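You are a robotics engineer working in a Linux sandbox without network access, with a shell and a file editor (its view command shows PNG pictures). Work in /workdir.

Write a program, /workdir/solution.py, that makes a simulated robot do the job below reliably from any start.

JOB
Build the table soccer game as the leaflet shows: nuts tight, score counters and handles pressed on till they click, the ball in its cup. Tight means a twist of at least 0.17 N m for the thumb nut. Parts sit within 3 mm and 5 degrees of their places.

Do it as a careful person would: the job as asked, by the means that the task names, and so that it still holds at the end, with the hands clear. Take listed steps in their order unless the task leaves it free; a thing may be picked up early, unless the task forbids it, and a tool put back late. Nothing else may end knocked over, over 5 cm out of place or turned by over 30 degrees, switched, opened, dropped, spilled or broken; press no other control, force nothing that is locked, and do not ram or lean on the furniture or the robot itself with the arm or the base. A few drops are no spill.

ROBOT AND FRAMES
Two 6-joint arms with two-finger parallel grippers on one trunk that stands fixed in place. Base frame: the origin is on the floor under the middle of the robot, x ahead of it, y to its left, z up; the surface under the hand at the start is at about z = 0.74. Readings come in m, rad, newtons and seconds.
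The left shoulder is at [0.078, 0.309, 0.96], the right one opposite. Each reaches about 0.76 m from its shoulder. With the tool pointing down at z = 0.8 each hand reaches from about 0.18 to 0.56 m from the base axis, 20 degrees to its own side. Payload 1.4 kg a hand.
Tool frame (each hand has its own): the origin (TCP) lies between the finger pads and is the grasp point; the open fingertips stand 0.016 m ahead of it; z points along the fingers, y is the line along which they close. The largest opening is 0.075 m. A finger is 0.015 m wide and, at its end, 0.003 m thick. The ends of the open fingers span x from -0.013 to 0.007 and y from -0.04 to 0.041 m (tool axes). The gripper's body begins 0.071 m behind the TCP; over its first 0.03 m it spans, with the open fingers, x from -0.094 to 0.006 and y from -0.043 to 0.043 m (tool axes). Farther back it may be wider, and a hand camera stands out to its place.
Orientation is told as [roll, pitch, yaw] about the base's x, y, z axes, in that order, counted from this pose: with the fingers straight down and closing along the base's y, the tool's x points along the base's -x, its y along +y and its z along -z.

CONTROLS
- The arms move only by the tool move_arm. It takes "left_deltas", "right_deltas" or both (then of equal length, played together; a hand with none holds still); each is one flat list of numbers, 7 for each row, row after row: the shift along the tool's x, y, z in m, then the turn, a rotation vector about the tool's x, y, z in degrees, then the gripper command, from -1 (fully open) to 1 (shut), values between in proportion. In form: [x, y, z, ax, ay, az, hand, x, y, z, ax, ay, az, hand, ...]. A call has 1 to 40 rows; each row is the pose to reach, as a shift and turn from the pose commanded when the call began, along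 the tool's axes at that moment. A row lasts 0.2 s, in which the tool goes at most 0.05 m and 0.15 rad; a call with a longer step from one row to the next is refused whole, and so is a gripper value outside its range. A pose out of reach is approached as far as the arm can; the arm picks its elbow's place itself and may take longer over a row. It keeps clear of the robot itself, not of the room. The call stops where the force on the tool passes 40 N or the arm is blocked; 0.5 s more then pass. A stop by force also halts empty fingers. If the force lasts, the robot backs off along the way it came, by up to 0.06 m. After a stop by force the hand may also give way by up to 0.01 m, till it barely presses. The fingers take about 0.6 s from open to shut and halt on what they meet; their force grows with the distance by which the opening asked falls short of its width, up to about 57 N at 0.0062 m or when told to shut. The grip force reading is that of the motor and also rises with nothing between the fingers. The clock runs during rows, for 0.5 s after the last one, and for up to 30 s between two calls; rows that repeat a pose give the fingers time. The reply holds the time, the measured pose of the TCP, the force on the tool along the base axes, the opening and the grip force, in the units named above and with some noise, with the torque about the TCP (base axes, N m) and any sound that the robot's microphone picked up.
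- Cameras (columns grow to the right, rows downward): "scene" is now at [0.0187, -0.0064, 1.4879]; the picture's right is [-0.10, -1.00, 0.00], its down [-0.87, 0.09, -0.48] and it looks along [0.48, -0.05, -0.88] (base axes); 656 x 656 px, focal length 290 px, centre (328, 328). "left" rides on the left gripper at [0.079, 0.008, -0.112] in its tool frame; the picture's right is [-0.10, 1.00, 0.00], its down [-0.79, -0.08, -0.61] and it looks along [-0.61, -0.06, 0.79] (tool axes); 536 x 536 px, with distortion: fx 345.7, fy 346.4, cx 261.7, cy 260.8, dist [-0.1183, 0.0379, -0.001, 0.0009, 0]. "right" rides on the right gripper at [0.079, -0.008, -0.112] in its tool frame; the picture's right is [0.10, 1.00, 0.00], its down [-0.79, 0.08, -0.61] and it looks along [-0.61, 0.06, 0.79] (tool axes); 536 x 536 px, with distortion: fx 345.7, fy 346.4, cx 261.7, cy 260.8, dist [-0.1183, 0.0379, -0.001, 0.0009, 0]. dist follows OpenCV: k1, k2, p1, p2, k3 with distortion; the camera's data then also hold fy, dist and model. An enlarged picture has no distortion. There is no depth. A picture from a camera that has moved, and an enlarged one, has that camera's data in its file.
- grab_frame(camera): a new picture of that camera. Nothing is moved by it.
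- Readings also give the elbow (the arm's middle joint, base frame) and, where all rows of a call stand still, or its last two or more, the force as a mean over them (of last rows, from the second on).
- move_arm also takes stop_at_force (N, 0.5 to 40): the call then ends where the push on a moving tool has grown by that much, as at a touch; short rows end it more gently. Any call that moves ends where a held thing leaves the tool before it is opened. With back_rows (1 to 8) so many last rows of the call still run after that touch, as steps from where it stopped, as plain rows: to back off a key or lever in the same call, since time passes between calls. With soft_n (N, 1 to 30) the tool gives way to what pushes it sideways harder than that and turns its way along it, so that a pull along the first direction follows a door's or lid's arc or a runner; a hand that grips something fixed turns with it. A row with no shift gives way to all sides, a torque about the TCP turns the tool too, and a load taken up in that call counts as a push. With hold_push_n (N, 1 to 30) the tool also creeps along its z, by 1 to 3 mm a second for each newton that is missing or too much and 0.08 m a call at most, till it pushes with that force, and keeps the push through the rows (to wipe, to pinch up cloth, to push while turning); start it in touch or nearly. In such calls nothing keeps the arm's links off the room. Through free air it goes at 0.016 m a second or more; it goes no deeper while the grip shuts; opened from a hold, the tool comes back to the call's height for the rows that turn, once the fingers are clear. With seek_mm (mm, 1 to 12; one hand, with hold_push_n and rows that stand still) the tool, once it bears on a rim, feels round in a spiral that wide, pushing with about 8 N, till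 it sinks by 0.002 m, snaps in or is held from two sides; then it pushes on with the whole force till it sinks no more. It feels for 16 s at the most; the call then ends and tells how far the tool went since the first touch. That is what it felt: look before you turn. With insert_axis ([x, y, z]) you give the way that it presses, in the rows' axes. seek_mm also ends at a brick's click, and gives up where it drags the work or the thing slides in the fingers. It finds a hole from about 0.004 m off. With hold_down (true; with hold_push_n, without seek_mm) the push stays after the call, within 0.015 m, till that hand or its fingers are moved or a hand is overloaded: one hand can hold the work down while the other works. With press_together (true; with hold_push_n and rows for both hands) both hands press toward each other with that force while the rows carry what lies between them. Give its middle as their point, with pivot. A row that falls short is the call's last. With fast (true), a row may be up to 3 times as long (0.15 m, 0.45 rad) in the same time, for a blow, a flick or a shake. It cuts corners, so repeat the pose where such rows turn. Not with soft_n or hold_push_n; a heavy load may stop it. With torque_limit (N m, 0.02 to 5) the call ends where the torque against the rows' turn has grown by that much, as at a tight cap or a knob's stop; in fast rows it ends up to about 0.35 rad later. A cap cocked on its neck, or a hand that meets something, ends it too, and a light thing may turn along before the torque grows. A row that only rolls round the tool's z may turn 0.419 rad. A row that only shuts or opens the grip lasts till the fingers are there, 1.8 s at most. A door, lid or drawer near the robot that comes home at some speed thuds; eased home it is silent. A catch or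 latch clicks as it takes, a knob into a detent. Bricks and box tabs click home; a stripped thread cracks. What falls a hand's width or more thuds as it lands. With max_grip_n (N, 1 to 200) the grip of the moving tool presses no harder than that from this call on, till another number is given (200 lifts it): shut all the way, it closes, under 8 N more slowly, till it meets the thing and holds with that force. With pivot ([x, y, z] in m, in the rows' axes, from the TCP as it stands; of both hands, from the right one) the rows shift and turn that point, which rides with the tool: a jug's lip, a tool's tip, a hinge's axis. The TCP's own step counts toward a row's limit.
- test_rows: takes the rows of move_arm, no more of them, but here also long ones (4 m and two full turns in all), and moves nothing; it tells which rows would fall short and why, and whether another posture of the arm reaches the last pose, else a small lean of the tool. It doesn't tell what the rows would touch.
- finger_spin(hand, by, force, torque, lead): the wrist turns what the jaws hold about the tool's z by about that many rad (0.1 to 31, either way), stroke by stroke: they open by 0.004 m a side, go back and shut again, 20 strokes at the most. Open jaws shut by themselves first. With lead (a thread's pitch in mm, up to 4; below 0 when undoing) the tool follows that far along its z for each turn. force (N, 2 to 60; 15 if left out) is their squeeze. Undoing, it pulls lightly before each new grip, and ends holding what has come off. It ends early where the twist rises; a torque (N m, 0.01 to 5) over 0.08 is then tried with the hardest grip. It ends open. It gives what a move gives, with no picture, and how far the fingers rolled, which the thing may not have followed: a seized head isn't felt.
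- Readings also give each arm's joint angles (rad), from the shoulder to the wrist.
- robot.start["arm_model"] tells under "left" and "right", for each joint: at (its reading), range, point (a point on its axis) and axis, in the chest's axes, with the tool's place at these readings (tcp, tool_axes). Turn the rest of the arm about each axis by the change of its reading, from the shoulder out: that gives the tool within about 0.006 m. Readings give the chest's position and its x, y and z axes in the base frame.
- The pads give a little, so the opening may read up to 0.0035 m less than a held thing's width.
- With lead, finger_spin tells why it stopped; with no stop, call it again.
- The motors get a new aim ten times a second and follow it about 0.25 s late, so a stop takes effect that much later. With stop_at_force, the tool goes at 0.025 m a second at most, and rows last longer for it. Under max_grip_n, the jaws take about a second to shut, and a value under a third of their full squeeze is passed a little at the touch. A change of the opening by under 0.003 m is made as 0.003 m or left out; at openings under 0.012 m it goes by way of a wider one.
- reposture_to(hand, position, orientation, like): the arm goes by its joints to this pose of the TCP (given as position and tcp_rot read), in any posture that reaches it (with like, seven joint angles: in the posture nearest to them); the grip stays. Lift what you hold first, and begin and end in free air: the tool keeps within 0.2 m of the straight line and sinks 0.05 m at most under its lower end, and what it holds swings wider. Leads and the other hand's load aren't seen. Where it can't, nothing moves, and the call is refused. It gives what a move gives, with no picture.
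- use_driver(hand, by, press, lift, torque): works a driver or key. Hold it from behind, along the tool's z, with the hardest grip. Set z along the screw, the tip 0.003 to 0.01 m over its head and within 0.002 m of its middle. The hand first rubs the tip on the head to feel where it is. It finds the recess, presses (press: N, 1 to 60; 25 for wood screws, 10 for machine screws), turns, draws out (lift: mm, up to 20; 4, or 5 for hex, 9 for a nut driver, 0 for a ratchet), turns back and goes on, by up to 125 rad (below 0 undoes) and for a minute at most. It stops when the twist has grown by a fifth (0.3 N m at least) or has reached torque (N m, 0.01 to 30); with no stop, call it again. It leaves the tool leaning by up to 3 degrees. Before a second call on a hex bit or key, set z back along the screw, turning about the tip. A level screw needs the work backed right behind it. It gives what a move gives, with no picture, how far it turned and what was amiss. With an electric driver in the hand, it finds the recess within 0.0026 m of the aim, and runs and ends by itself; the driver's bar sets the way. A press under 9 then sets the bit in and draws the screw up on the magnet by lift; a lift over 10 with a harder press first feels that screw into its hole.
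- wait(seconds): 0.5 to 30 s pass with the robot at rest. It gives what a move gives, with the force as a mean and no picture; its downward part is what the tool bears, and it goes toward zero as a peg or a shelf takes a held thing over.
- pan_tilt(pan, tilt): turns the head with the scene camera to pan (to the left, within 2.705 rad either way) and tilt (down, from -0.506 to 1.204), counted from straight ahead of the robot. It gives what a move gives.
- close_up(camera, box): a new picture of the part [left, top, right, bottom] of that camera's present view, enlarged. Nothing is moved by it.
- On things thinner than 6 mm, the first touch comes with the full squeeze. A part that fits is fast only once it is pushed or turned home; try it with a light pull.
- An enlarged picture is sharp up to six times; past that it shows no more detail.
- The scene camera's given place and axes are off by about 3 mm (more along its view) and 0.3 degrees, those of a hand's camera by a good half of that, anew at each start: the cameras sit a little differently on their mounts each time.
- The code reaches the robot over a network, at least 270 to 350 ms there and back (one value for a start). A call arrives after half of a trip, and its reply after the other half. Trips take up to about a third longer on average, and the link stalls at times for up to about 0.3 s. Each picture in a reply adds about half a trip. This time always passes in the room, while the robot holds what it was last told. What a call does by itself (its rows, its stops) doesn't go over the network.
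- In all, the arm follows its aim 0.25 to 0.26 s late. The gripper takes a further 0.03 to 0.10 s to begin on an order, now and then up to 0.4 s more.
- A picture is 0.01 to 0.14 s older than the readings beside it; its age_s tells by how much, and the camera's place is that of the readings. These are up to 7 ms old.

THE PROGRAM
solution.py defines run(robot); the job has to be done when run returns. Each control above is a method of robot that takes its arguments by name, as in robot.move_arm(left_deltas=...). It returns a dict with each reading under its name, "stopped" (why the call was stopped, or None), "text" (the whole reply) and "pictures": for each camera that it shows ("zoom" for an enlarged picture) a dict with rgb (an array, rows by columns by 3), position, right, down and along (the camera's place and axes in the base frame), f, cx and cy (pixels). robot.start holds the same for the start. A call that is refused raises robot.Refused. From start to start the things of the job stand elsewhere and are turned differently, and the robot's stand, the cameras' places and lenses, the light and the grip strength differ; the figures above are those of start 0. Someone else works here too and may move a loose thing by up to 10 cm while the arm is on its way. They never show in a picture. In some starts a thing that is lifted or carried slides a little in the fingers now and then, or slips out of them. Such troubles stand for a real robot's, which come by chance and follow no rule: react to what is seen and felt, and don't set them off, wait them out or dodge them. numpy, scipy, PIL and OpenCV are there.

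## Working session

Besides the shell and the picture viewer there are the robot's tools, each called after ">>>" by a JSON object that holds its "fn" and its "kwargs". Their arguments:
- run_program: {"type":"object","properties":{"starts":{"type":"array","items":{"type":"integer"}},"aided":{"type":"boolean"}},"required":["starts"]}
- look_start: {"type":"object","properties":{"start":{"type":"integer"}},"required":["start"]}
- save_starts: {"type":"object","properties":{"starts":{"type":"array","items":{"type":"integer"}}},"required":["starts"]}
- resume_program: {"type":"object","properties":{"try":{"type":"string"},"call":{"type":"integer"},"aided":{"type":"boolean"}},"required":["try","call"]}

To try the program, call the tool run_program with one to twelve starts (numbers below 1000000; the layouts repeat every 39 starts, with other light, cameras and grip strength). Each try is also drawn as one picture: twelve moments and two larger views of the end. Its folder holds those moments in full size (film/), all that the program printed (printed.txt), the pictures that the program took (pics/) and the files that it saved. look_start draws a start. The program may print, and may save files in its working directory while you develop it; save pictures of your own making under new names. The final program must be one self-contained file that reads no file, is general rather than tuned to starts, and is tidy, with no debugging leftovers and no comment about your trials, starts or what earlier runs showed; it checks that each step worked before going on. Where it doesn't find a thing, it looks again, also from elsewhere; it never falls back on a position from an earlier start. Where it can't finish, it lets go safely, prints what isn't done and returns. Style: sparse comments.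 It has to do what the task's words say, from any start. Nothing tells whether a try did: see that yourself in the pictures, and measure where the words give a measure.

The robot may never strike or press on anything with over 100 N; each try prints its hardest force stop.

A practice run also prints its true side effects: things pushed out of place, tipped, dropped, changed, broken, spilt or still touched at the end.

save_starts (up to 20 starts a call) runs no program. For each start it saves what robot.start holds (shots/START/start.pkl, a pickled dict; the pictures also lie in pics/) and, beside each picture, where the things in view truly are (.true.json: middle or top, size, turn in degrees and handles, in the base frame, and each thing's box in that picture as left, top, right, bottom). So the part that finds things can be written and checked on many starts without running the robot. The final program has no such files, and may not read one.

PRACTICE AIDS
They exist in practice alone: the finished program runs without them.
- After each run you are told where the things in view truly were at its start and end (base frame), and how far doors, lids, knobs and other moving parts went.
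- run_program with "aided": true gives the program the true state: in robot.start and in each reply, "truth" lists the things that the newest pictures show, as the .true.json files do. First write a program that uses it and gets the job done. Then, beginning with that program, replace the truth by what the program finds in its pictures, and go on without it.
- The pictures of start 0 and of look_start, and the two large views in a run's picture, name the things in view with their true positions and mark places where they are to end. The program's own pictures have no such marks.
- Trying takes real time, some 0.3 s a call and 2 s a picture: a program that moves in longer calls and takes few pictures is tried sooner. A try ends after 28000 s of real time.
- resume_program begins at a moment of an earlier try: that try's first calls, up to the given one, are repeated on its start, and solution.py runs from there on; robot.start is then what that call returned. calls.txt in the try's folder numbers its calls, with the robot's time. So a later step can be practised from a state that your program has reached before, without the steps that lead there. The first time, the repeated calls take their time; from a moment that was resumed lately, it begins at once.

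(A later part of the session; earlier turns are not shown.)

>>> {"fn": "run_program", "kwargs": {"starts": [121,122,123,124,125,126,127,128,129,130], "aided": true}}

```text
start 121: the program ran to its end; ended at 2922 s after 1372 calls; force stops 0; side effects: none; picture: runs/052_start121/film.png
truly, at the start (base frame, m): soccer game case middle [0.428, -0.153, 0.781], turned -87.0 degrees; red defense rod middle [0.375, 0.437, 0.776], turned -95.0 degrees; blue attack rod middle [0.391, 0.348, 0.776], turned -99.0 degrees; red attack rod middle [0.368, 0.481, 0.776], turned -99.0 degrees; blue defense rod middle [0.383, 0.392, 0.776], turned -95.0 degrees; goal middle [0.6, -0.361, 0.76], turned 101.0 degrees; side rail middle [0.38, 0.276, 0.746], turned -94.0 degrees; goal middle [0.323, -0.348, 0.76], turned 72.0 degrees; side rail middle [0.402, -0.437, 0.746], turned -92.0 degrees; small ball middle [0.396, -0.316, 0.751], turned 168.0 degrees; rod handle middle [0.281, 0.093, 0.75], turned -157.0 degrees; thumb nut middle [0.443, 0.174, 0.746], turned -167.0 degrees; rod handle middle [0.354, 0.085, 0.75], turned 10.0 degrees; thumb nut middle [0.336, -0.001, 0.746], turned 105.0 degrees; rod handle middle [0.51, 0.118, 0.75], turned 169.0 degrees; thumb nut middle [0.645, -0.115, 0.746], turned 108.0 degrees
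truly, at the end (base frame, m): soccer game case middle [0.458, -0.094, 0.781], turned -52.0 degrees; red defense rod middle [0.376, 0.434, 0.776], turned 100.0 degrees; blue attack rod middle [0.419, -0.156, 0.78], turned -52.0 degrees; red attack rod middle [0.432, 0.435, 0.791], turned 112.0 degrees; blue defense rod middle [0.552, -0.052, 0.785], turned 38.0 degrees; goal middle [0.58, 0.002, 0.774], turned -53.0 degrees; side rail middle [0.403, -0.024, 0.804], turned -51.0 degrees; goal middle [0.338, -0.19, 0.774], turned 128.0 degrees; side rail middle [0.515, -0.162, 0.805], turned -51.0 degrees; small ball middle [0.405, -0.332, 0.751], turned -150.0 degrees; rod handle middle [0.281, 0.093, 0.75], turned -157.0 degrees; thumb nut middle [0.443, 0.174, 0.746], turned -167.0 degrees; rod handle middle [0.333, 0.075, 0.751], turned -167.0 degrees; thumb nut middle [0.268, -0.343, 0.746], turned -45.0 degrees; rod handle middle [0.302, 0.177, 0.751], turned 89.0 degrees; thumb nut middle [0.645, -0.115, 0.746], turned 108.0 degrees
goal: the goal was dropped
goal: the goal was dropped
goal: the goal was dropped
red attack rod: the red attack rod was dropped
red attack rod: it cannot be brought to its place
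red attack rod: it cannot be brought to its place
red attack rod: it cannot be brought to its place
red attack rod: it cannot be brought to its place
red attack rod: it cannot be brought to its place
red attack rod: it cannot be brought to its place
red attack rod: it cannot be brought to its place
red attack rod: it cannot be brought to its place
GAVE UP Trouble('the red attack rod could not be fitted')
blue attack rod: the blue attack rod was dropped
blue attack rod: the blue attack rod was dropped
blue attack rod: it cannot be brought to its place
blue attack rod: it cannot be brought to its place
blue attack rod: it cannot be brought to its place
blue attack rod: it cannot be brought to its place
blue attack rod: it cannot be brought to its place
blue attack rod: it cannot be brought to its place
blue attack rod: it cannot be brought to its place
GAVE UP Trouble('the blue attack rod could not be fitted')
side rail: the side rail was dropped
side rail: a side rail was not found
side rail: the side rail was dropped
not done: ['red defense rod', 'red attack rod', 'blue attack rod']

start 122: the program ran to its end; ended at 2718 s after 1111 calls; force stops 0; side effects: none; picture: runs/052_start122/film.png
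truly, at the start (base frame, m): soccer game case middle [0.462, -0.141, 0.781], turned -92.0 degrees; red defense rod middle [0.402, 0.457, 0.776], turned -82.0 degrees; blue attack rod middle [0.39, 0.368, 0.776], turned -92.0 degrees; red attack rod middle [0.407, 0.502, 0.776], turned -92.0 degrees; blue defense rod middle [0.396, 0.412, 0.776], turned -82.0 degrees; goal middle [0.309, -0.321, 0.76], turned -96.0 degrees; side rail middle [0.628, 0.219, 0.746], turned -93.0 degrees; goal middle [0.366, -0.296, 0.76], turned -92.0 degrees; side rail middle [0.432, -0.43, 0.746], turned 101.0 degrees; small ball middle [0.505, -0.326, 0.751], turned -94.0 degrees; rod handle middle [0.258, 0.059, 0.75], turned 160.0 degrees; thumb nut middle [0.329, 0.24, 0.746], turned -158.0 degrees; rod handle middle [0.347, 0.062, 0.75], turned 23.0 degrees; rod handle middle [0.417, 0.128, 0.75], turned 174.0 degrees; thumb nut middle [0.409, 0.204, 0.746], turned 10.0 degrees; rod handle middle [0.484, 0.112, 0.75], turned 10.0 degrees
truly, at the end (base frame, m): soccer game case middle [0.405, -0.121, 0.781], turned -47.0 degrees; red defense rod middle [0.402, 0.458, 0.776], turned 83.0 degrees; blue attack rod middle [0.39, -0.153, 0.785], turned -136.0 degrees; red attack rod middle [0.463, 0.431, 0.774], turned 108.0 degrees; blue defense rod middle [0.487, -0.06, 0.785], turned 43.0 degrees; goal middle [0.345, -0.38, 0.766], turned -139.0 degrees; side rail middle [0.467, -0.185, 0.804], turned 134.0 degrees; goal middle [0.294, -0.227, 0.774], turned 134.0 degrees; side rail middle [0.346, -0.055, 0.804], turned 133.0 degrees; small ball middle [0.505, -0.326, 0.751], turned -94.0 degrees; rod handle middle [0.258, 0.059, 0.75], turned 160.0 degrees; thumb nut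 middle [0.35, 0.236, 0.746], turned -160.0 degrees; rod handle middle [0.347, 0.062, 0.75], turned 23.0 degrees; thumb nut middle [0.662, 0.082, 0.746], turned -108.0 degrees; rod handle middle [0.417, 0.128, 0.75], turned 174.0 degrees; thumb nut middle [0.409, 0.204, 0.746], turned 10.0 degrees
goal: the goal was dropped
goal: the goal was dropped
goal: a goal was not found
goal: a goal was not found
goal: a goal was not found
goal: a goal was not found
GAVE UP Trouble('the goal could not be fitted')
red attack rod: the red attack rod was dropped
red attack rod: it cannot be brought to its place
red attack rod: it cannot be brought to its place
red attack rod: it cannot be brought to its place
red attack rod: it cannot be brought to its place
red attack rod: it cannot be brought to its place
red attack rod: it cannot be brought to its place
red attack rod: it cannot be brought to its place
red attack rod: it cannot be brought to its place
GAVE UP Trouble('the red attack rod could not be fitted')
blue defense rod: the blue defense rod was dropped
blue attack rod: the blue attack rod was dropped
blue attack rod: the blue attack rod was dropped
side rail: the side rail was dropped
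side rail: the side rail was dropped
side rail: the side rail was dropped
not done: ['goal', 'red defense rod', 'red attack rod']

start 123: the program ran to its end; ended at 3105 s after 1286 calls; force stops 0; side effects: kicker goal0 on the floor; picture: runs/052_start123/film.png
truly, at the start (base frame, m): soccer game case middle [0.509, -0.245, 0.781], turned -90.0 degrees; red defense rod middle [0.608, 0.341, 0.776], turned -46.0 degrees; blue attack rod middle [0.572, 0.258, 0.776], turned -52.0 degrees; red attack rod middle [0.626, 0.382, 0.776], turned -52.0 degrees; blue defense rod middle [0.59, 0.3, 0.776], turned -46.0 degrees; goal middle [0.394, -0.507, 0.76], turned 161.0 degrees; side rail middle [0.511, 0.157, 0.746], turned -91.0 degrees; goal middle [0.451, -0.403, 0.76], turned -103.0 degrees; side rail middle [0.611, -0.527, 0.746], turned 102.0 degrees; rod handle middle [0.351, -0.075, 0.75], turned 179.0 degrees; thumb nut middle [0.386, 0.072, 0.746], turned 44.0 degrees; rod handle middle [0.369, 0.006, 0.75], turned -5.0 degrees; thumb nut middle [0.302, -0.102, 0.746], turned 39.0 degrees; rod handle middle [0.416, -0.091, 0.75], turned -163.0 degrees; thumb nut middle [0.471, -0.078, 0.746], turned -178.0 degrees; rod handle middle [0.484, 0.007, 0.75], turned -5.0 degrees
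truly, at the end (base frame, m): soccer game case middle [0.408, -0.143, 0.781], turned -78.0 degrees; red defense rod middle [0.49, -0.033, 0.786], turned -142.0 degrees; blue attack rod middle [0.572, 0.259, 0.776], turned 66.0 degrees; red attack rod middle [0.438, -0.117, 0.785], turned 44.0 degrees; blue defense rod middle [0.495, -0.297, 0.767], turned 28.0 degrees; goal middle [0.253, -0.563, 0.015], turned 18.0 degrees; side rail middle [0.511, 0.157, 0.746], turned -91.0 degrees; goal middle [0.259, -0.175, 0.774], turned 101.0 degrees; side rail middle [0.611, -0.527, 0.746], turned 102.0 degrees; small ball middle [0.581, -0.39, 0.751], turned -150.0 degrees; thumb nut middle [0.369, 0.054, 0.746], turned 36.0 degrees; rod handle middle [0.307, -0.373, 0.75], turned 180.0 degrees; thumb nut middle [0.447, -0.464, 0.746], turned -169.0 degrees; rod handle middle [0.372, -0.509, 0.75], turned -15.0 degrees; thumb nut middle [0.538, -0.478, 0.746], turned -72.0 degrees; rod handle middle [0.604, 0.021, 0.751], turned -174.0 degrees
goal: the goal was dropped
goal: the goal was dropped
goal: a goal was not found
goal: a goal was not found
goal: a goal was not found
goal: a goal was not found
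goal: a goal was not found
goal: a goal was not found
GAVE UP Trouble('the goal could not be fitted')
red attack rod: it did not go in
red attack rod: the red attack rod was dropped
red attack rod: the red attack rod was dropped
red attack rod: the red attack rod was dropped
red defense rod: the red defense rod was dropped
red defense rod: it cannot be brought to its place
red defense rod: it cannot be brought to its place
GAVE UP Trouble('the red defense rod could not be fitted')
blue defense rod: it did not go in
blue defense rod: it did not go in
blue defense rod: it did not go in
weep
    yield self.visit(arm, T[best])
          ~~~~~~~~~~^^^^^^^^^^^^^^
  File "solution.py", line 1395, in visit
    self.travel(arm, T)
    ~~~~~~~~~~~^^^^^^^^
  File "solution.py", line 2715, in _dropping
    if _TAPE[0].t > CAP: raise Cap()
                         ^^^^^^^^^^^
<run_path>.Cap

start 124: the program ran to its end; ended at 1743 s after 784 calls; force stops 0; side effects: none; picture: runs/052_start124/film.png
truly, at the start (base frame, m): soccer game case middle [0.459, -0.145, 0.781], turned -90.0 degrees; red defense rod middle [0.472, 0.425, 0.776], turned -80.0 degrees; blue attack rod middle [0.462, 0.335, 0.776], turned -90.0 degrees; red attack rod middle [0.477, 0.469, 0.776], turned -90.0 degrees; blue defense rod middle [0.467, 0.38, 0.776], turned -80.0 degrees; goal middle [0.253, -0.307, 0.76], turned 158.0 degrees; side rail middle [0.452, 0.253, 0.746], turned -89.0 degrees; goal middle [0.372, -0.302, 0.76], turned 111.0 degrees; side rail middle [0.433, -0.394, 0.746], turned -81.0 degrees; small ball middle [0.547, -0.324, 0.751], turned 35.0 degrees; rod handle middle [0.275, 0.052, 0.75], turned 179.0 degrees; thumb nut middle [0.464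, 0.054, 0.746], turned -15.0 degrees; rod handle middle [0.341, 0.022, 0.75], turned -8.0 degrees; thumb nut middle [0.265, 0.265, 0.746], turned -89.0 degrees; rod handle middle [0.415, 0.109, 0.75], turned -165.0 degrees; thumb nut middle [0.234, -0.146, 0.746], turned -71.0 degrees
truly, at the end (base frame, m): soccer game case middle [0.378, -0.212, 0.781], turned -77.0 degrees; red defense rod middle [0.278, -0.219, 0.785], turned -167.0 degrees; blue attack rod middle [0.348, -0.231, 0.785], turned 13.0 degrees; red attack rod middle [0.41, -0.19, 0.785], turned -167.0 degrees; blue defense rod middle [0.48, -0.2, 0.785], turned -167.0 degrees; goal middle [0.529, -0.175, 0.774], turned -76.0 degrees; side rail middle [0.4, -0.297, 0.804], turned 103.0 degrees; goal middle [0.229, -0.246, 0.774], turned 103.0 degrees; side rail middle [0.359, -0.124, 0.804], turned -77.0 degrees; small ball middle [0.547, -0.324, 0.751], turned 35.0 degrees; rod handle middle [0.271, 0.051, 0.75], turned -168.0 degrees; thumb nut middle [0.464, 0.054, 0.746], turned -15.0 degrees; rod handle middle [0.339, 0.023, 0.75], turned -4.0 degrees; thumb nut middle [0.265, 0.265, 0.746], turned -89.0 degrees; rod handle middle [0.396, 0.155, 0.75], turned -166.0 degrees; thumb nut middle [0.255, -0.484, 0.746], turned 112.0 degrees
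blue defense rod: the blue defense rod was dropped
blue defense rod: the blue defense rod was dropped
blue defense rod: the blue defense rod was dropped
blue attack rod: the blue attack rod was dropped
side rail: the side rail was dropped
side rail: the side rail was dropped
side rail: the side rail was dropped
side rail: the side rail was dropped
not done: []

start 125: the program ran to its end; ended at 3114 s after 1330 calls; force stops 0; side effects: none; picture: runs/052_start125/film.png
truly, at the start (base frame, m): soccer game case middle [0.468, -0.149, 0.781], turned -88.0 degrees; red defense rod middle [0.456, 0.432, 0.776], turned -137.0 degrees; blue attack rod middle [0.484, 0.347, 0.776], turned -137.0 degrees; red attack rod middle [0.442, 0.475, 0.776], turned -137.0 degrees; blue defense rod middle [0.47, 0.39, 0.776], turned -137.0 degrees; goal middle [0.253, -0.159, 0.76], turned 83.0 degrees; side rail middle [0.435, 0.175, 0.746], turned -106.0 degrees; goal middle [0.528, -0.34, 0.76], turned 35.0 degrees; side rail middle [0.45, -0.435, 0.746], turned 83.0 degrees; small ball middle [0.34, -0.353, 0.751], turned -102.0 degrees; rod handle middle [0.285, 0.057, 0.75], turned -159.0 degrees; thumb nut middle [0.559, 0.001, 0.746], turned -71.0 degrees; rod handle middle [0.34, 0.075, 0.75], turned 0.0 degrees; thumb nut middle [0.344, -0.001, 0.746], turned -173.0 degrees; rod handle middle [0.404, 0.043, 0.75], turned -163.0 degrees; thumb nut middle [0.243, 0.141, 0.746], turned 106.0 degrees
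truly, at the end (base frame, m): soccer game case middle [0.443, -0.131, 0.781], turned -78.0 degrees; red defense rod middle [0.494, -0.071, 0.786], turned -131.0 degrees; blue attack rod middle [0.412, -0.152, 0.785], turned 12.0 degrees; red attack rod middle [0.475, -0.111, 0.785], turned -168.0 degrees; blue defense rod middle [0.553, -0.113, 0.789], turned 107.0 degrees; goal middle [0.293, -0.163, 0.774], turned 102.0 degrees; side rail middle [0.426, -0.044, 0.813], turned 102.0 degrees; goal middle [0.595, -0.098, 0.774], turned -77.0 degrees; side rail middle [0.458, -0.154, 0.806], turned 91.0 degrees; small ball middle [0.34, -0.353, 0.751], turned -102.0 degrees; rod handle middle [0.285, 0.057, 0.75], turned -159.0 degrees; thumb nut middle [0.261, -0.032, 0.746], turned -69.0 degrees; rod handle middle [0.34, 0.075, 0.75], turned 0.0 degrees; thumb nut middle [0.338, 0.019, 0.746], turned 180.0 degrees; rod handle middle [0.404, 0.044, 0.75], turned -163.0 degrees; thumb nut middle [0.243, 0.141, 0.746], turned 106.0 degrees
goal: the goal was dropped
goal: the goal was dropped
red attack rod: the red attack rod was dropped
red defense rod: the red defense rod was dropped
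red defense rod: the red defense rod was dropped
red defense rod: the red defense rod was dropped
red defense rod: a red defense rod was not found
red defense rod: a red defense rod was not found
red defense rod: a red defense rod was not found
red defense rod: a red defense rod was not found
GAVE UP Trouble('the red defense rod could not be fitted')
blue defense rod: it did not go in
side rail: it did not go in
side rail: the side rail was dropped
side rail: the side rail was dropped
side rail: the side rail was dropped
side rail: it cannot be brought to its place
side rail: it cannot be brought to its place
side rail: it cannot be brought to its place
side rail: it cannot be brought to its place
side rail: it cannot be brought to its place
k
    views.append(self.visit(arm, T))
                 ~~~~~~~~~~^^^^^^^^
  File "solution.py", line 1395, in visit
    self.travel(arm, T)
    ~~~~~~~~~~~^^^^^^^^
  File "solution.py", line 2715, in _dropping
    if _TAPE[0].t > CAP: raise Cap()
                         ^^^^^^^^^^^
<run_path>.Cap

start 126: the program ran to its end; ended at 2634 s after 1064 calls; force stops 1, the hardest at 40 N; side effects: none; picture: runs/052_start126/film.png
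truly, at the start (base frame, m): soccer game case middle [0.472, -0.129, 0.781], turned -89.0 degrees; red defense rod middle [0.432, 0.439, 0.776], turned -89.0 degrees; blue attack rod middle [0.415, 0.351, 0.776], turned -98.0 degrees; red attack rod middle [0.44, 0.483, 0.776], turned -98.0 degrees; blue defense rod middle [0.424, 0.395, 0.776], turned -89.0 degrees; goal middle [0.381, -0.337, 0.76], turned -31.0 degrees; side rail middle [0.408, 0.255, 0.746], turned -91.0 degrees; goal middle [0.596, -0.315, 0.76], turned -140.0 degrees; side rail middle [0.445, -0.47, 0.746], turned -77.0 degrees; small ball middle [0.247, -0.19, 0.751], turned 150.0 degrees; rod handle middle [0.258, 0.018, 0.75], turned 148.0 degrees; thumb nut middle [0.279, 0.164, 0.746], turned 78.0 degrees; rod handle middle [0.355, 0.098, 0.75], turned -12.0 degrees; thumb nut middle [0.265, -0.061, 0.746], turned 94.0 degrees; rod handle middle [0.415, 0.116, 0.75], turned 168.0 degrees; thumb nut middle [0.579, 0.176, 0.746], turned -109.0 degrees
truly, at the end (base frame, m): soccer game case middle [0.382, -0.18, 0.781], turned -81.0 degrees; red defense rod middle [0.431, 0.439, 0.776], turned -100.0 degrees; blue attack rod middle [0.351, -0.199, 0.785], turned 9.0 degrees; red attack rod middle [0.414, -0.16, 0.785], turned 9.0 degrees; blue defense rod middle [0.485, -0.177, 0.785], turned -171.0 degrees; goal middle [0.37, -0.376, 0.755], turned 15.0 degrees; side rail middle [0.37, -0.091, 0.804], turned -81.0 degrees; goal middle [0.231, -0.202, 0.774], turned 98.0 degrees; side rail middle [0.396, -0.268, 0.804], turned -81.0 degrees; small ball middle [0.268, -0.402, 0.751], turned 134.0 degrees; thumb nut middle [0.279, 0.164, 0.746], turned 78.0 degrees; rod handle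 middle [0.355, 0.098, 0.75], turned -12.0 degrees; thumb nut middle [0.318, -0.37, 0.752], turned 99.0 degrees; rod handle middle [0.415, 0.116, 0.75], turned 168.0 degrees; thumb nut middle [0.579, 0.177, 0.746], turned -109.0 degrees; rod handle middle [0.432, 0.036, 0.75], turned -32.0 degrees
goal: the goal was dropped
goal: a goal was not found
goal: the goal was dropped
goal: a goal was not found
GAVE UP Trouble('the goal could not be fitted')
red attack rod: the red attack rod was dropped
red attack rod: a red attack rod was not found
red attack rod: the red attack rod was dropped
red attack rod: the red attack rod was dropped
red attack rod: the red attack rod was dropped
red defense rod: it takes too long
GAVE UP Trouble('the red defense rod could not be fitted')
side rail: the side rail was dropped
not done: ['goal', 'red defense rod']

start 127: the program ran to its end; ended at 1982 s after 871 calls; force stops 0; side effects: none; picture: runs/052_start127/film.png
truly, at the start (base frame, m): soccer game case middle [0.504, -0.216, 0.781], turned -90.0 degrees; red defense rod middle [0.501, 0.38, 0.776], turned -84.0 degrees; blue attack rod middle [0.503, 0.29, 0.776], turned -92.0 degrees; red attack rod middle [0.5, 0.425, 0.776], turned -92.0 degrees; blue defense rod middle [0.502, 0.335, 0.776], turned -84.0 degrees; goal middle [0.423, -0.366, 0.76], turned -166.0 degrees; side rail middle [0.532, 0.228, 0.746], turned 92.0 degrees; goal middle [0.509, -0.07, 0.76], turned -15.0 degrees; side rail middle [0.579, -0.488, 0.746], turned 111.0 degrees; small ball middle [0.372, -0.427, 0.751], turned 142.0 degrees; rod handle middle [0.434, 0.109, 0.75], turned 171.0 degrees; thumb nut middle [0.327, 0.125, 0.746], turned 70.0 degrees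; rod handle middle [0.334, 0.037, 0.75], turned 24.0 degrees; thumb nut middle [0.527, 0.177, 0.746], turned 170.0 degrees; rod handle middle [0.414, 0.028, 0.75], turned -174.0 degrees; thumb nut middle [0.722, 0.046, 0.746], turned -111.0 degrees
truly, at the end (base frame, m): soccer game case middle [0.496, -0.015, 0.781], turned -74.0 degrees; red defense rod middle [0.401, -0.039, 0.785], turned -164.0 degrees; blue attack rod middle [0.503, 0.29, 0.776], turned 91.0 degrees; red attack rod middle [0.526, 0.006, 0.785], turned 16.0 degrees; blue defense rod middle [0.502, 0.335, 0.776], turned 91.0 degrees; goal middle [0.423, -0.366, 0.76], turned -166.0 degrees; side rail middle [0.472, 0.07, 0.804], turned 106.0 degrees; goal middle [0.314, -0.487, 0.76], turned -92.0 degrees; side rail middle [0.521, -0.1, 0.805], turned 106.0 degrees; small ball middle [0.358, -0.125, 0.788], turned -159.0 degrees; rod handle middle [0.36, 0.096, 0.793], turned 154.0 degrees; thumb nut middle [0.346, 0.034, 0.816], turned 80.0 degrees; rod handle middle [0.452, -0.008, 0.765], turned 8.0 degrees; thumb nut middle [0.286, -0.063, 0.746], turned -35.0 degrees; rod handle middle [0.404, -0.486, 0.75], turned 149.0 degrees; thumb nut middle [0.722, 0.046, 0.746], turned -111.0 degrees
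red attack rod: the red score counter was dropped
side rail: the side rail was dropped
thumb nut: the thumb nut was dropped
thumb nut: the thumb nut was dropped
red score counter: the red score counter was dropped
red score counter: the red score counter was dropped
handle of the red defense rod: the handle was dropped
handle of the red defense rod: the handle was dropped
handle of the red defense rod: the handle was dropped
handle of the red defense rod: the way for the case could not be cleared
ball: the ball was dropped
not done: []

start 128: the program ran to its end; ended at 2444 s after 1042 calls; force stops 0; side effects: none; picture: runs/052_start128/film.png
truly, at the start (base frame, m): soccer game case middle [0.459, -0.145, 0.781], turned -90.0 degrees; red defense rod middle [0.44, 0.455, 0.776], turned -77.0 degrees; blue attack rod middle [0.435, 0.365, 0.776], turned -87.0 degrees; red attack rod middle [0.442, 0.5, 0.776], turned -87.0 degrees; blue defense rod middle [0.437, 0.41, 0.776], turned -77.0 degrees; goal middle [0.4, -0.47, 0.76], turned 106.0 degrees; side rail middle [0.409, 0.283, 0.746], turned -84.0 degrees; goal middle [0.366, -0.291, 0.76], turned 30.0 degrees; side rail middle [0.466, -0.378, 0.746], turned -92.0 degrees; small ball middle [0.541, -0.469, 0.751], turned -32.0 degrees; rod handle middle [0.251, -0.019, 0.75], turned 165.0 degrees; thumb nut middle [0.25, -0.167, 0.746], turned 58.0 degrees; rod handle middle [0.284, 0.094, 0.75], turned 15.0 degrees; thumb nut middle [0.521, 0.041, 0.746], turned -78.0 degrees; rod handle middle [0.35, 0.069, 0.75], turned -158.0 degrees; thumb nut middle [0.311, 0.206, 0.746], turned 154.0 degrees
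truly, at the end (base frame, m): soccer game case middle [0.474, -0.048, 0.781], turned -83.0 degrees; red defense rod middle [0.377, -0.052, 0.785], turned -173.0 degrees; blue attack rod middle [0.435, 0.365, 0.776], turned 87.0 degrees; red attack rod middle [0.509, -0.031, 0.785], turned -173.0 degrees; blue defense rod middle [0.437, 0.41, 0.776], turned 87.0 degrees; goal middle [0.4, -0.47, 0.76], turned 106.0 degrees; side rail middle [0.486, -0.136, 0.804], turned 98.0 degrees; goal middle [0.273, -0.303, 0.76], turned 60.0 degrees; side rail middle [0.465, 0.04, 0.804], turned 97.0 degrees; small ball middle [0.322, -0.136, 0.788], turned -72.0 degrees; rod handle middle [0.251, -0.019, 0.75], turned 165.0 degrees; thumb nut middle [0.253, -0.16, 0.746], turned 58.0 degrees; rod handle middle [0.358, 0.087, 0.793], turned 21.0 degrees; thumb nut middle [0.355, 0.173, 0.746], turned -93.0 degrees; rod handle middle [0.256, -0.421, 0.75], turned -1.0 degrees; thumb nut middle [0.298, 0.172, 0.752], turned -73.0 degrees
side rail: the side rail was dropped
side rail: the side rail was dropped
thumb nut: the thumb nut was dropped
thumb nut: the thumb nut was dropped
red score counter: the red score counter was dropped
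red score counter: the red score counter was dropped
red score counter: the red score counter was dropped
ball: the handle was dropped
ball: the ball was dropped
not done: []

start 129: the program ran to its end; ended at 1976 s after 886 calls; force stops 0; side effects: none; picture: runs/052_start129/film.png
truly, at the start (base frame, m): soccer game case middle [0.488, -0.105, 0.781], turned -90.0 degrees; red defense rod middle [0.454, 0.497, 0.776], turned -72.0 degrees; blue attack rod middle [0.447, 0.407, 0.776], turned -82.0 degrees; red attack rod middle [0.458, 0.542, 0.776], turned -82.0 degrees; blue defense rod middle [0.451, 0.452, 0.776], turned -72.0 degrees; goal middle [0.521, -0.416, 0.76], turned 19.0 degrees; side rail middle [0.557, 0.336, 0.746], turned -96.0 degrees; goal middle [0.401, -0.263, 0.76], turned -111.0 degrees; side rail middle [0.565, -0.335, 0.746], turned -88.0 degrees; small ball middle [0.303, -0.343, 0.751], turned -18.0 degrees; rod handle middle [0.304, 0.066, 0.75], turned -169.0 degrees; thumb nut middle [0.606, 0.238, 0.746], turned 19.0 degrees; rod handle middle [0.407, 0.183, 0.75], turned 3.0 degrees; thumb nut middle [0.324, 0.218, 0.746], turned -177.0 degrees; rod handle middle [0.403, 0.079, 0.75], turned 168.0 degrees; thumb nut middle [0.483, 0.089, 0.746], turned -110.0 degrees
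truly, at the end (base frame, m): soccer game case middle [0.473, -0.031, 0.781], turned -79.0 degrees; red defense rod middle [0.375, -0.043, 0.785], turned 11.0 degrees; blue attack rod middle [0.447, 0.407, 0.776], turned 86.0 degrees; red attack rod middle [0.505, -0.012, 0.785], turned -169.0 degrees; blue defense rod middle [0.451, 0.451, 0.776], turned -94.0 degrees; goal middle [0.521, -0.416, 0.76], turned 19.0 degrees; side rail middle [0.457, 0.056, 0.804], turned -79.0 degrees; goal middle [0.334, -0.403, 0.76], turned -150.0 degrees; side rail middle [0.49, -0.118, 0.804], turned -78.0 degrees; small ball middle [0.326, -0.13, 0.788], turned 23.0 degrees; rod handle middle [0.413, -0.277, 0.751], turned -119.0 degrees; thumb nut middle [0.606, 0.238, 0.746], turned 19.0 degrees; rod handle middle [0.347, 0.096, 0.793], turned -177.0 degrees; thumb nut middle [0.327, 0.03, 0.822], turned 163.0 degrees; rod handle middle [0.336, -0.283, 0.75], turned 30.0 degrees; thumb nut middle [0.472, 0.179, 0.746], turned 131.0 degrees
side rail: the side rail was dropped
red score counter: the red score counter was dropped
red score counter: it cannot be brought to its place
red score counter: it cannot be brought to its place
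red score counter: it cannot be brought to its place
red score counter: it cannot be brought to its place
red score counter: the handle was dropped
red score counter: the handle was dropped
red score counter: it cannot be brought to its place
red score counter: it cannot be brought to its place
GAVE UP Trouble('the red score counter could not be fitted')
handle of the red defense rod: the handle was dropped
ball: the thumb nut was dropped
ball: the ball was dropped
not done: ['red score counter']

start 130: the program ran to its end; ended at 3017 s after 1396 calls; force stops 0; side effects: none; picture: runs/052_start130/film.png
truly, at the start (base frame, m): soccer game case middle [0.524, -0.162, 0.781], turned -91.0 degrees; red defense rod middle [0.494, 0.432, 0.776], turned -87.0 degrees; blue attack rod middle [0.486, 0.342, 0.776], turned -96.0 degrees; red attack rod middle [0.498, 0.477, 0.776], turned -96.0 degrees; blue defense rod middle [0.49, 0.387, 0.776], turned -87.0 degrees; goal middle [0.291, -0.067, 0.76], turned 79.0 degrees; side rail middle [0.74, 0.271, 0.746], turned -88.0 degrees; goal middle [0.433, -0.339, 0.76], turned 30.0 degrees; side rail middle [0.548, -0.399, 0.746], turned 91.0 degrees; small ball middle [0.322, -0.356, 0.751], turned -92.0 degrees; rod handle middle [0.311, 0.109, 0.75], turned 148.0 degrees; thumb nut middle [0.378, 0.129, 0.746], turned -60.0 degrees; rod handle middle [0.314, 0.025, 0.75], turned 24.0 degrees; thumb nut middle [0.425, -0.019, 0.746], turned 122.0 degrees; rod handle middle [0.447, 0.094, 0.75], turned 180.0 degrees; thumb nut middle [0.691, -0.02, 0.746], turned -105.0 degrees
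truly, at the end (base frame, m): soccer game case middle [0.47, -0.048, 0.781], turned -88.0 degrees; red defense rod middle [0.369, -0.049, 0.785], turned 2.0 degrees; blue attack rod middle [0.486, 0.342, 0.776], turned 85.0 degrees; red attack rod middle [0.505, -0.041, 0.785], turned 155.0 degrees; blue defense rod middle [0.49, 0.387, 0.776], turned 85.0 degrees; goal middle [0.313, -0.45, 0.76], turned -90.0 degrees; side rail middle [0.474, -0.138, 0.804], turned -88.0 degrees; goal middle [0.435, -0.347, 0.76], turned 20.0 degrees; side rail middle [0.468, 0.041, 0.804], turned -88.0 degrees; small ball middle [0.31, -0.121, 0.788], turned -47.0 degrees; rod handle middle [0.318, 0.107, 0.751], turned -26.0 degrees; thumb nut middle [0.337, 0.037, 0.822], turned -64.0 degrees; rod handle middle [0.193, 0.057, 0.056], turned -24.0 degrees; thumb nut middle [0.312, -0.257, 0.746], turned -22.0 degrees; rod handle middle [0.366, 0.094, 0.793], turned 99.0 degrees; thumb nut middle [0.691, -0.02, 0.746], turned -105.0 degrees
red attack rod: the blue score counter was dropped
side rail: the side rail was dropped
side rail: the side rail was dropped
side rail: it did not go in
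side rail: it did not go in
side rail: it did not go in
side rail: it did not go in
red score counter: the red score counter was dropped
red score counter: the red score counter was dropped
handle of the red defense rod: the handle was dropped
handle of the red defense rod: the thumb nut was dropped
handle of the red defense rod: the thumb nut was dropped
handle of the red defense rod: the handle was dropped
handle of the red defense rod: a handle was not found
handle of the red defense rod: the handle was dropped
ball: the ball was dropped
not done: []
```

```bash
cd /workdir; ls; ls runs | tail -30; wc -l src/*; diff -r src /tmp/src_052 && echo same
```

```text
__pycache__
dev
pics
runs
shots
solution.py
src
start0
048_start54
048_start55
048_start57
048_start58
048_start61
048_start62
048_start64
048_start65
049_start100
049_start27
049_start28
049_start29
049_start30
049_start31
049_start79
049_start80
049_start83
049_start96
050_start83
051_start83
052_start121
052_start122
052_start123
052_start124
052_start125
052_start126
052_start127
052_start128
052_start129
052_start130
    71 src/a_base.py
    66 src/a_kin.py
    87 src/b_solid.py
    78 src/c_parts.py
    72 src/c_tints.py
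   146 src/c_types.py
   210 src/d_fit.py
   335 src/e_arm.py
    80 src/f_calib.py
    84 src/g_find.py
   338 src/h_scene.py
   212 src/i_plan.py
   396 src/j_hands.py
   439 src/k_job.py
  2614 total
same
```

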